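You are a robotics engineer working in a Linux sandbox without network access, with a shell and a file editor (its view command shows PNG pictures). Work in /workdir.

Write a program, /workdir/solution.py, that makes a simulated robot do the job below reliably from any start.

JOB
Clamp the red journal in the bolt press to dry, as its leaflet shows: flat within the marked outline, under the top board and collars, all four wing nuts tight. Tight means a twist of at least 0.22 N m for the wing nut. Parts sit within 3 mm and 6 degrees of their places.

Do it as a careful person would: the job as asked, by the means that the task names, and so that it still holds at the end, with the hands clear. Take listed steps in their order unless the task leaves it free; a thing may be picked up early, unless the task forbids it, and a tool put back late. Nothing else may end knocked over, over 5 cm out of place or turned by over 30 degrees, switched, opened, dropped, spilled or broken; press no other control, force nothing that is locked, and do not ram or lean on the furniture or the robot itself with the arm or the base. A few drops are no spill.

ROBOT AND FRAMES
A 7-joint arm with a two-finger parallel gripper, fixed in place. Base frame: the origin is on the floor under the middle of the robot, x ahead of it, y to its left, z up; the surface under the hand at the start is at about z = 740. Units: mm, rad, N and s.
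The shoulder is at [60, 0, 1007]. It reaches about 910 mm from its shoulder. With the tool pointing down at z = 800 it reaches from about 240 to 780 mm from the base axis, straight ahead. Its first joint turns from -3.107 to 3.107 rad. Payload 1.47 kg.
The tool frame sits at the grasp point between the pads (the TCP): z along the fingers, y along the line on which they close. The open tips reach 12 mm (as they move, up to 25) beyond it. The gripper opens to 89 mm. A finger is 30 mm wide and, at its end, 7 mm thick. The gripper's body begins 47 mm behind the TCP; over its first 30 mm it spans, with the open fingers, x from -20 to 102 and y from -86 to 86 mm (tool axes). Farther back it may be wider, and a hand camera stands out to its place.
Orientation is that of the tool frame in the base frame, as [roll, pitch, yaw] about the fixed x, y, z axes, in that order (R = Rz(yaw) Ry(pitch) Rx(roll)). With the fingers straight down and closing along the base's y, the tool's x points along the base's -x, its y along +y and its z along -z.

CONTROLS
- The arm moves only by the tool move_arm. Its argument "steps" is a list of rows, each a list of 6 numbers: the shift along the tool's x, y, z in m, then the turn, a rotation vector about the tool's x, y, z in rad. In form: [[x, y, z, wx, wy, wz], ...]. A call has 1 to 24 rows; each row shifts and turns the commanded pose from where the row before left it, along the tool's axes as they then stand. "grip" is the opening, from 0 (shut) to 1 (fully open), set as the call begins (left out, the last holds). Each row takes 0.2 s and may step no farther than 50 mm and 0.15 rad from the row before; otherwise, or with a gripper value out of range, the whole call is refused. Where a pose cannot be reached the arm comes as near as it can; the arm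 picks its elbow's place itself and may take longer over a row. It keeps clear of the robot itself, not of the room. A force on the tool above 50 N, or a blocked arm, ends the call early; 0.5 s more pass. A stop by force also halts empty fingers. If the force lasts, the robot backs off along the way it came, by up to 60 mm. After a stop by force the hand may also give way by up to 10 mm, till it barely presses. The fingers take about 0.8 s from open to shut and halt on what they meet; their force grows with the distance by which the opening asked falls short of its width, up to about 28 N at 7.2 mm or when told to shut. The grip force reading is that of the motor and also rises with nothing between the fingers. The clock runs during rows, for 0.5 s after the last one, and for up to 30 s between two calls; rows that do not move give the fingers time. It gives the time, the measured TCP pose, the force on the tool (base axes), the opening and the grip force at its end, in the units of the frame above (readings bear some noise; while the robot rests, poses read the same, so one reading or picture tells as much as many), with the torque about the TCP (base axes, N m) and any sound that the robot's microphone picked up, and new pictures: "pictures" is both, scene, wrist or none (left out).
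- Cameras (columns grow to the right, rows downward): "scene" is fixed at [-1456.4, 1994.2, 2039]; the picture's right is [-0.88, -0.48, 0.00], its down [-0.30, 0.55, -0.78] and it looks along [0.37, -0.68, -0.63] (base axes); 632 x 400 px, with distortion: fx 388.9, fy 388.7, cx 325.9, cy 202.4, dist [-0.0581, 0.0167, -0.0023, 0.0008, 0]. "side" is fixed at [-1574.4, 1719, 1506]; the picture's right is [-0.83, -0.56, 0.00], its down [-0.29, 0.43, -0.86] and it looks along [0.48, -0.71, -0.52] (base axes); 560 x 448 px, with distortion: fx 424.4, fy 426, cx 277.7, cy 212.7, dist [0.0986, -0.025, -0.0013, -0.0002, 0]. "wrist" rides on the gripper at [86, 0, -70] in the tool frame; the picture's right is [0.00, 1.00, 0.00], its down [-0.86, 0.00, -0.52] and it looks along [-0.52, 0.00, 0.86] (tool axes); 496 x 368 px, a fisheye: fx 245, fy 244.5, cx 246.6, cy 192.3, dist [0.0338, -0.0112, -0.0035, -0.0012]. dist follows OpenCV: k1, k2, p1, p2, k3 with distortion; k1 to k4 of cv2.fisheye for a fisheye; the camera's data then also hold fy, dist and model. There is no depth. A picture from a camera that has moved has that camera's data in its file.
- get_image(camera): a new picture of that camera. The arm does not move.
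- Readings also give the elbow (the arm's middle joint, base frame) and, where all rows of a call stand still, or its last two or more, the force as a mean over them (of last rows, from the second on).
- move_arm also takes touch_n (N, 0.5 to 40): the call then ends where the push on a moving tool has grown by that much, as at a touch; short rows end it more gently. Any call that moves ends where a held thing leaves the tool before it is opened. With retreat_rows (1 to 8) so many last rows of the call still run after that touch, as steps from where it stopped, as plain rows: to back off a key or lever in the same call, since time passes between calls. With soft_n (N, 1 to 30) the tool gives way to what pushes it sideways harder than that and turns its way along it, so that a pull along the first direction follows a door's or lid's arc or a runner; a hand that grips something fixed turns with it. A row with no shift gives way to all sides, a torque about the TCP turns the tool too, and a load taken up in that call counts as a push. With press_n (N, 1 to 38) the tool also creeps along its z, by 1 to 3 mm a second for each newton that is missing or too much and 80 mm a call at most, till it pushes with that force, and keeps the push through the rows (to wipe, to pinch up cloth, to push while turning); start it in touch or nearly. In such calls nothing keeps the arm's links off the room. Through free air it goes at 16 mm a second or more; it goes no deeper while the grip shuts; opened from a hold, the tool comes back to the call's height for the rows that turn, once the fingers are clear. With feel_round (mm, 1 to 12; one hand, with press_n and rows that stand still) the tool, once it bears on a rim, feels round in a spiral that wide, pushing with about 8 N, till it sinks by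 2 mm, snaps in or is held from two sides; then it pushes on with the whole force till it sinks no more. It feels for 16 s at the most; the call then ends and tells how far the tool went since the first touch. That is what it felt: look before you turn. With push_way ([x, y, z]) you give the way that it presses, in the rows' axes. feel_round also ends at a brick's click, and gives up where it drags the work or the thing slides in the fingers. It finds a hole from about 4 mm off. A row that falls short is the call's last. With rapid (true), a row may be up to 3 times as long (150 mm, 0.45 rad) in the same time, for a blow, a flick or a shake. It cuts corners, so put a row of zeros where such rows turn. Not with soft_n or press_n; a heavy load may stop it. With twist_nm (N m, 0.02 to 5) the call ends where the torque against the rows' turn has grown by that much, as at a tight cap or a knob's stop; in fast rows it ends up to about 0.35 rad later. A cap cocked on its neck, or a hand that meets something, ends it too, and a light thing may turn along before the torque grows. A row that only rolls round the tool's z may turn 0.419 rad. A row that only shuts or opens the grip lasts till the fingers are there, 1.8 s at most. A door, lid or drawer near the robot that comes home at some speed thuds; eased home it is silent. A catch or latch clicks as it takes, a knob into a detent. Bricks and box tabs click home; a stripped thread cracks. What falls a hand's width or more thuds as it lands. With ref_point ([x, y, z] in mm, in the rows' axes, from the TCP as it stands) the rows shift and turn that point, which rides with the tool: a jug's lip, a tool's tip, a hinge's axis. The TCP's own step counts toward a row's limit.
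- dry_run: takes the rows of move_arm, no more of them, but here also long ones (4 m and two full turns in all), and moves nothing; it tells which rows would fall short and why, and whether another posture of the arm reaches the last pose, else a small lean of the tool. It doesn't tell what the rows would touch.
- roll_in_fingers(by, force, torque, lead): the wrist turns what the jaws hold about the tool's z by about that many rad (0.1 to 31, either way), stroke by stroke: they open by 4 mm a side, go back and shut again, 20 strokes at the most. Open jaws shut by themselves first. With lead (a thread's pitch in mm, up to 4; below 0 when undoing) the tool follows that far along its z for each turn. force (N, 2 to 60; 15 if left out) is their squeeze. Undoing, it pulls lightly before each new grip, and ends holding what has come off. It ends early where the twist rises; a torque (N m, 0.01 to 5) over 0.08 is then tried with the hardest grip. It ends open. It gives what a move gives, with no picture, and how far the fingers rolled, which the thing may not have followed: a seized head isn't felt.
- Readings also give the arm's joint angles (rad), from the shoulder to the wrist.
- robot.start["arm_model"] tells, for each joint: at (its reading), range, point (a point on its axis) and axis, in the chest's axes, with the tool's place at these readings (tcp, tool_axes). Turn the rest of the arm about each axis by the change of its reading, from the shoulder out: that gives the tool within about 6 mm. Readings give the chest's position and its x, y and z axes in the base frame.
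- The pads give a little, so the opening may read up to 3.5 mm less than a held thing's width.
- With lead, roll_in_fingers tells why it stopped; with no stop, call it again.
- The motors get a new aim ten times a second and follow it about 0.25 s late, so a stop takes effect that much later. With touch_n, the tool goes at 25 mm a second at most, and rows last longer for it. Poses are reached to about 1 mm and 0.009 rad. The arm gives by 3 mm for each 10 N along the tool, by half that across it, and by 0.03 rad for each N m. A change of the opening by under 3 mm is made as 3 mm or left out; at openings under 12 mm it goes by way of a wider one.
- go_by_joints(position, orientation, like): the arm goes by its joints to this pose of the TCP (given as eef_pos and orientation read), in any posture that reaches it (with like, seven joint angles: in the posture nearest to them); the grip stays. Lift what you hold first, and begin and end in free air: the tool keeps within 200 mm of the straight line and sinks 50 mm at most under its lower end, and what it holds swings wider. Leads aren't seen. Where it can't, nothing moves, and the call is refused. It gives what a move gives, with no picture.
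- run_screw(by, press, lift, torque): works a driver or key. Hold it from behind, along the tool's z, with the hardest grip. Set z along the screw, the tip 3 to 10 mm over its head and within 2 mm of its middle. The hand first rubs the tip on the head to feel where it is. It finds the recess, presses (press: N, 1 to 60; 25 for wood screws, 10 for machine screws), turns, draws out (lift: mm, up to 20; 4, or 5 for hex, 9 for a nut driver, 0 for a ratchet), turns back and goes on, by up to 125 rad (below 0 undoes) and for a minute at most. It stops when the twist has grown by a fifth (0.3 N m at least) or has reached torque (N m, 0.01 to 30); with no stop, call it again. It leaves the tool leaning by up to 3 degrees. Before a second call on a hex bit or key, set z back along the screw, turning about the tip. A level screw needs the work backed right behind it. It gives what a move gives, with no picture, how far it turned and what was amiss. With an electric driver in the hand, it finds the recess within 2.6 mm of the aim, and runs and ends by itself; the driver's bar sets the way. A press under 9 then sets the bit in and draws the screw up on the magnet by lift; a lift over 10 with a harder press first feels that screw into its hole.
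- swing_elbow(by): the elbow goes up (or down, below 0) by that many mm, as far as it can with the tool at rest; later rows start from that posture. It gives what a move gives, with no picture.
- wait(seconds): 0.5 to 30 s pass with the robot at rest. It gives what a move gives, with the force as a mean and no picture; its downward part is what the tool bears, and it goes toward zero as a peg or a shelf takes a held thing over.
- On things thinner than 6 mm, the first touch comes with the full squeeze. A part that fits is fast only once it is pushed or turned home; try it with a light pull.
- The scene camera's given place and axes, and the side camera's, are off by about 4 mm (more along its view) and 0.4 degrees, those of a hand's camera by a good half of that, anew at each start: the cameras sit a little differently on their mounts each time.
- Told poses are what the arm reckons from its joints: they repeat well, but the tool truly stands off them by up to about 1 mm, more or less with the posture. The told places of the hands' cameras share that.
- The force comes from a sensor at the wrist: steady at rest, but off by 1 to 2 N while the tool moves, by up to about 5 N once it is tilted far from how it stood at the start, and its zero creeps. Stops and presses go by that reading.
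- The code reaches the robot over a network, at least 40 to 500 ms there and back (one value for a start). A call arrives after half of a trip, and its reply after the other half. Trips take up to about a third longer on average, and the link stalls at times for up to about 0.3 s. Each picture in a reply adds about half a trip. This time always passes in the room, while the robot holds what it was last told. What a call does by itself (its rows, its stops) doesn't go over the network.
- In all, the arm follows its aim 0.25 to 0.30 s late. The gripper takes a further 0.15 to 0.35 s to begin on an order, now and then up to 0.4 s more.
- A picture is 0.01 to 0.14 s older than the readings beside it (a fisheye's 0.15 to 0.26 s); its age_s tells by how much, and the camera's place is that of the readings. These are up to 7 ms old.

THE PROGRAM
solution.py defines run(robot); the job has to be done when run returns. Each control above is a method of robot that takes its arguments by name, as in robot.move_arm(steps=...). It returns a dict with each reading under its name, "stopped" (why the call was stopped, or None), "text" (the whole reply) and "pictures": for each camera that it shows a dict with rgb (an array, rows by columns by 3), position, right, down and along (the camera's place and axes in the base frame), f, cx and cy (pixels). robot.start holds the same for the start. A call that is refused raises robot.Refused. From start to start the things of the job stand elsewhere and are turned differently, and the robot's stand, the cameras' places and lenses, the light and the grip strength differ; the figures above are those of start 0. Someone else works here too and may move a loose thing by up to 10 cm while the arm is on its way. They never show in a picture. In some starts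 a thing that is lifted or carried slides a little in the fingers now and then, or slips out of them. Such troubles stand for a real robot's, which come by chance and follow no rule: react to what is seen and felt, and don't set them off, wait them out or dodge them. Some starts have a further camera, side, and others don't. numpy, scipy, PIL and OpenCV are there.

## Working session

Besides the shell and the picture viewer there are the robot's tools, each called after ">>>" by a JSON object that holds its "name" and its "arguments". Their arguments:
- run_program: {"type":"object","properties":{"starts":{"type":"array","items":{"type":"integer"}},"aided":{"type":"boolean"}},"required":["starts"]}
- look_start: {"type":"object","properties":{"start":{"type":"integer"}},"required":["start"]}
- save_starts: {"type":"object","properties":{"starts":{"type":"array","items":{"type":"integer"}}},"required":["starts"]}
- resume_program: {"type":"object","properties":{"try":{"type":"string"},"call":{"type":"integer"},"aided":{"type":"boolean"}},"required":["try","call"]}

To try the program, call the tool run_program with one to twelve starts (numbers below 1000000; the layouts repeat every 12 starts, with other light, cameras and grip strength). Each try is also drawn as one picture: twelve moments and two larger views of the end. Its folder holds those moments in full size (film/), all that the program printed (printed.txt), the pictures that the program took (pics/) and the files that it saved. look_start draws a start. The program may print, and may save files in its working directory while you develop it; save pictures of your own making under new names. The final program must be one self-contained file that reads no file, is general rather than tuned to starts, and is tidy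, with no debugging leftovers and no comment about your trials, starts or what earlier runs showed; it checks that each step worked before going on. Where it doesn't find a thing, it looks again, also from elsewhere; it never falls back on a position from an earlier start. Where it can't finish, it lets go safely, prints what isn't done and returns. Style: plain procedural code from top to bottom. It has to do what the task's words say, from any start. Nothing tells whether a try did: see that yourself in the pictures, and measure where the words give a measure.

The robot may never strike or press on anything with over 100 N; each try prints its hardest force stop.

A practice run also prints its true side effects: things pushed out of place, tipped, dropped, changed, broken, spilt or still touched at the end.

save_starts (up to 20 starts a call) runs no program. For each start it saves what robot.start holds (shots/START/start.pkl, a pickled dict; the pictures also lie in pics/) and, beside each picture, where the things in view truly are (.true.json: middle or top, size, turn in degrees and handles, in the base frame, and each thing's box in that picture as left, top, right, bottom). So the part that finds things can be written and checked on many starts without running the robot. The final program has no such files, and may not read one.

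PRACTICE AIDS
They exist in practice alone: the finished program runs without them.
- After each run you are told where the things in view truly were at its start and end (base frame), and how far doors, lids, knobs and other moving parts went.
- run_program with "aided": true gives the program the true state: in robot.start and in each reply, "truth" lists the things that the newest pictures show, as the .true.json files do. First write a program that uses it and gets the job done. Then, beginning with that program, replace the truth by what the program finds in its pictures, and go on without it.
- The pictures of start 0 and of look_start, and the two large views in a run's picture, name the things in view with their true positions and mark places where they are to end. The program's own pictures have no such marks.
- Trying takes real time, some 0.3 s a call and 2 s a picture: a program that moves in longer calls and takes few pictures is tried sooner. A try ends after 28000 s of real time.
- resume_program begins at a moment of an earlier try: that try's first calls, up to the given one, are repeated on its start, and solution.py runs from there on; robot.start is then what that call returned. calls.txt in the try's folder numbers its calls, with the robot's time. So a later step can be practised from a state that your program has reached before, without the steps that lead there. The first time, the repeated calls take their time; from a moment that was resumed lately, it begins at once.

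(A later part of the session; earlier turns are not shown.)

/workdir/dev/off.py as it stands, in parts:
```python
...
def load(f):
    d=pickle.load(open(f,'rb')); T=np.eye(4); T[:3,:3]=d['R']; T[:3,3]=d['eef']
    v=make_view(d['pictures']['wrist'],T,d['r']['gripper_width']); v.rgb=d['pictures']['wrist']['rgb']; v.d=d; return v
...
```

```bash
cd /workdir && cmp solution.py dev/final_v2.py && cmp solution.py runs/033_start511/solution.py && echo "solution.py is the file that was tried"; python3 - <<'E'
import cv2,glob,os,numpy as np
ims=[]
for s in range(500,512):
    f=sorted(glob.glob(f'runs/033_start{s}/pics/*_wrist.png'),key=lambda f:int(os.path.basename(f).split('_')[0]))[-1]
    ims.append(cv2.putText(cv2.imread(f),str(s),(10,30),0,1,(0,255,0),2))
cv2.imwrite('dev/v.png',np.vstack([np.hstack(ims[i:i+4]) for i in (0,4,8)]))
E
cat runs/033_start*/printed.txt | sort | uniq -c; grep -c slipped runs/033_start*/printed.txt | tr '\n' ' '; echo; grep -n "open(\|truth\|pickle\|TEST\|LOG" solution.py; grep -n "#" solution.py | grep -v -- "-----"; grep -h "leaflet" -A0 shots/5/pics/*scene.true.json 2>/dev/null | head -2; python3 - <<'E'
import json,glob
for f in sorted(glob.glob('/workdir/shots/5/**/*.true.json',recursive=True)):
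    d=json.load(open(f)); d=d if isinstance(d,list) else d.get('things',d)
    for t in d:
        if isinstance(t,dict) and 'press leaflet' in t.get('name',''): print(f,t)
E
```

```text
solution.py is the file that was tried
      1 Setback: the board slipped in the fingers.
      2 Setback: the fingers didn't close on the board.
      3 Setback: the fingers didn't close on the collar.
      1 Setback: the fingers didn't close on the nut.
      1 Setback: the nut isn't where it was.
     13 Setback: the nut slipped in the fingers.
     12 The journal is clamped and all four wing nuts are tight.
runs/033_start500/printed.txt:0 runs/033_start501/printed.txt:4 runs/033_start502/printed.txt:0 runs/033_start503/printed.txt:2 runs/033_start504/printed.txt:4 runs/033_start505/printed.txt:0 runs/033_start506/printed.txt:0 runs/033_start507/printed.txt:0 runs/033_start508/printed.txt:0 runs/033_start509/printed.txt:2 runs/033_start510/printed.txt:2 runs/033_start511/printed.txt:0 
35:# A finger from its tip back, in blocks: half width, thickness, and where the block begins and ends.
38:# Ways to hold the shut fingertips against a part: the hand's tilt, and the place across the tips that meets the part.
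149:# How a part can rest: the tip of its axis from upright, and its roll about that axis.
276:    # Glare cuts off the red of bright wood, and then its green; what is missing is put back.
357:# Marks are (colour map, points at one height, weight): where a thing shows that colour and where not.
500:    # Leaflets stand at the back of the table, and lean back from their front edges.
1001:    # Lit from one side, the bare bolts look shifted a little toward the light.
1058:        # A part on its side is low: feel the floor, then leave room for the tips to swing out as they shut.
1372:    # A thing that has slid down in the fingers meets the tips early.
```

View /workdir/dev/v.png

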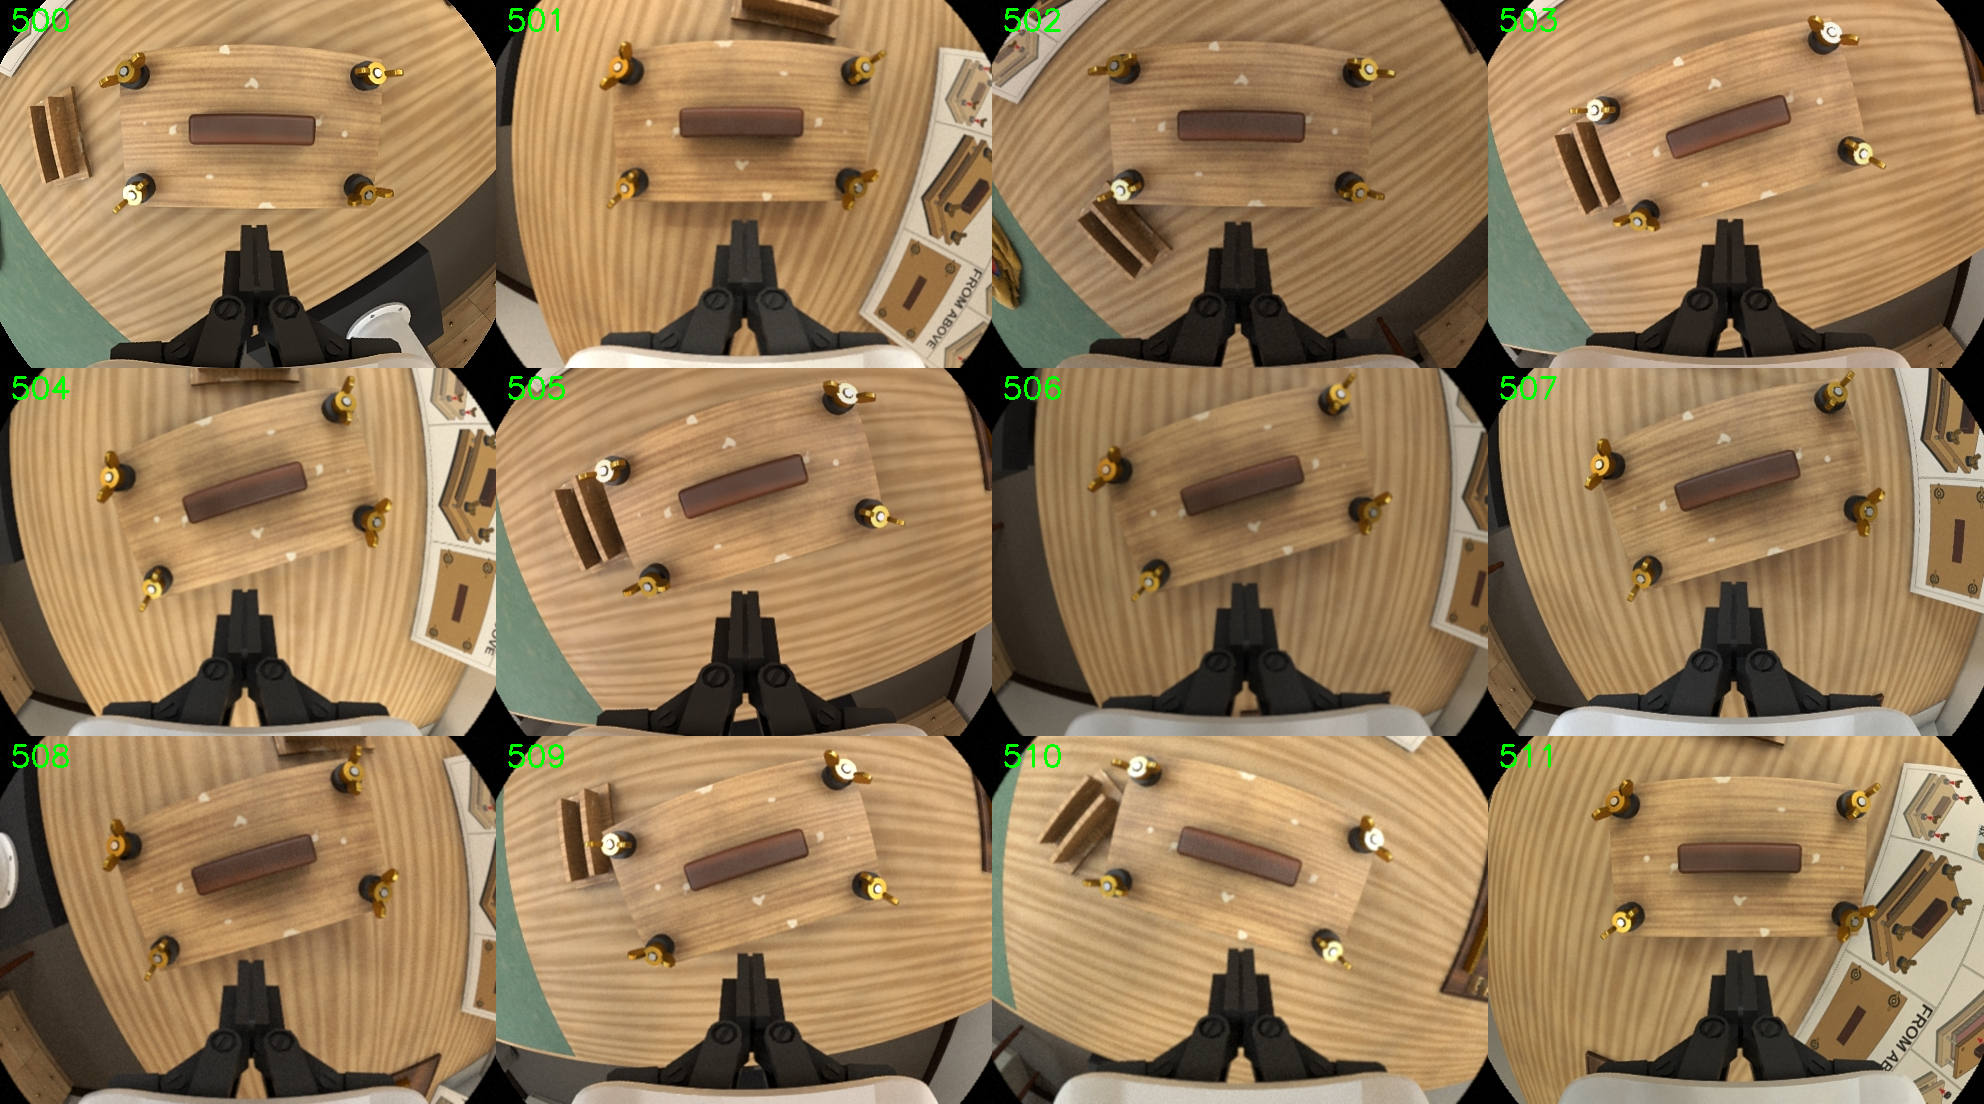

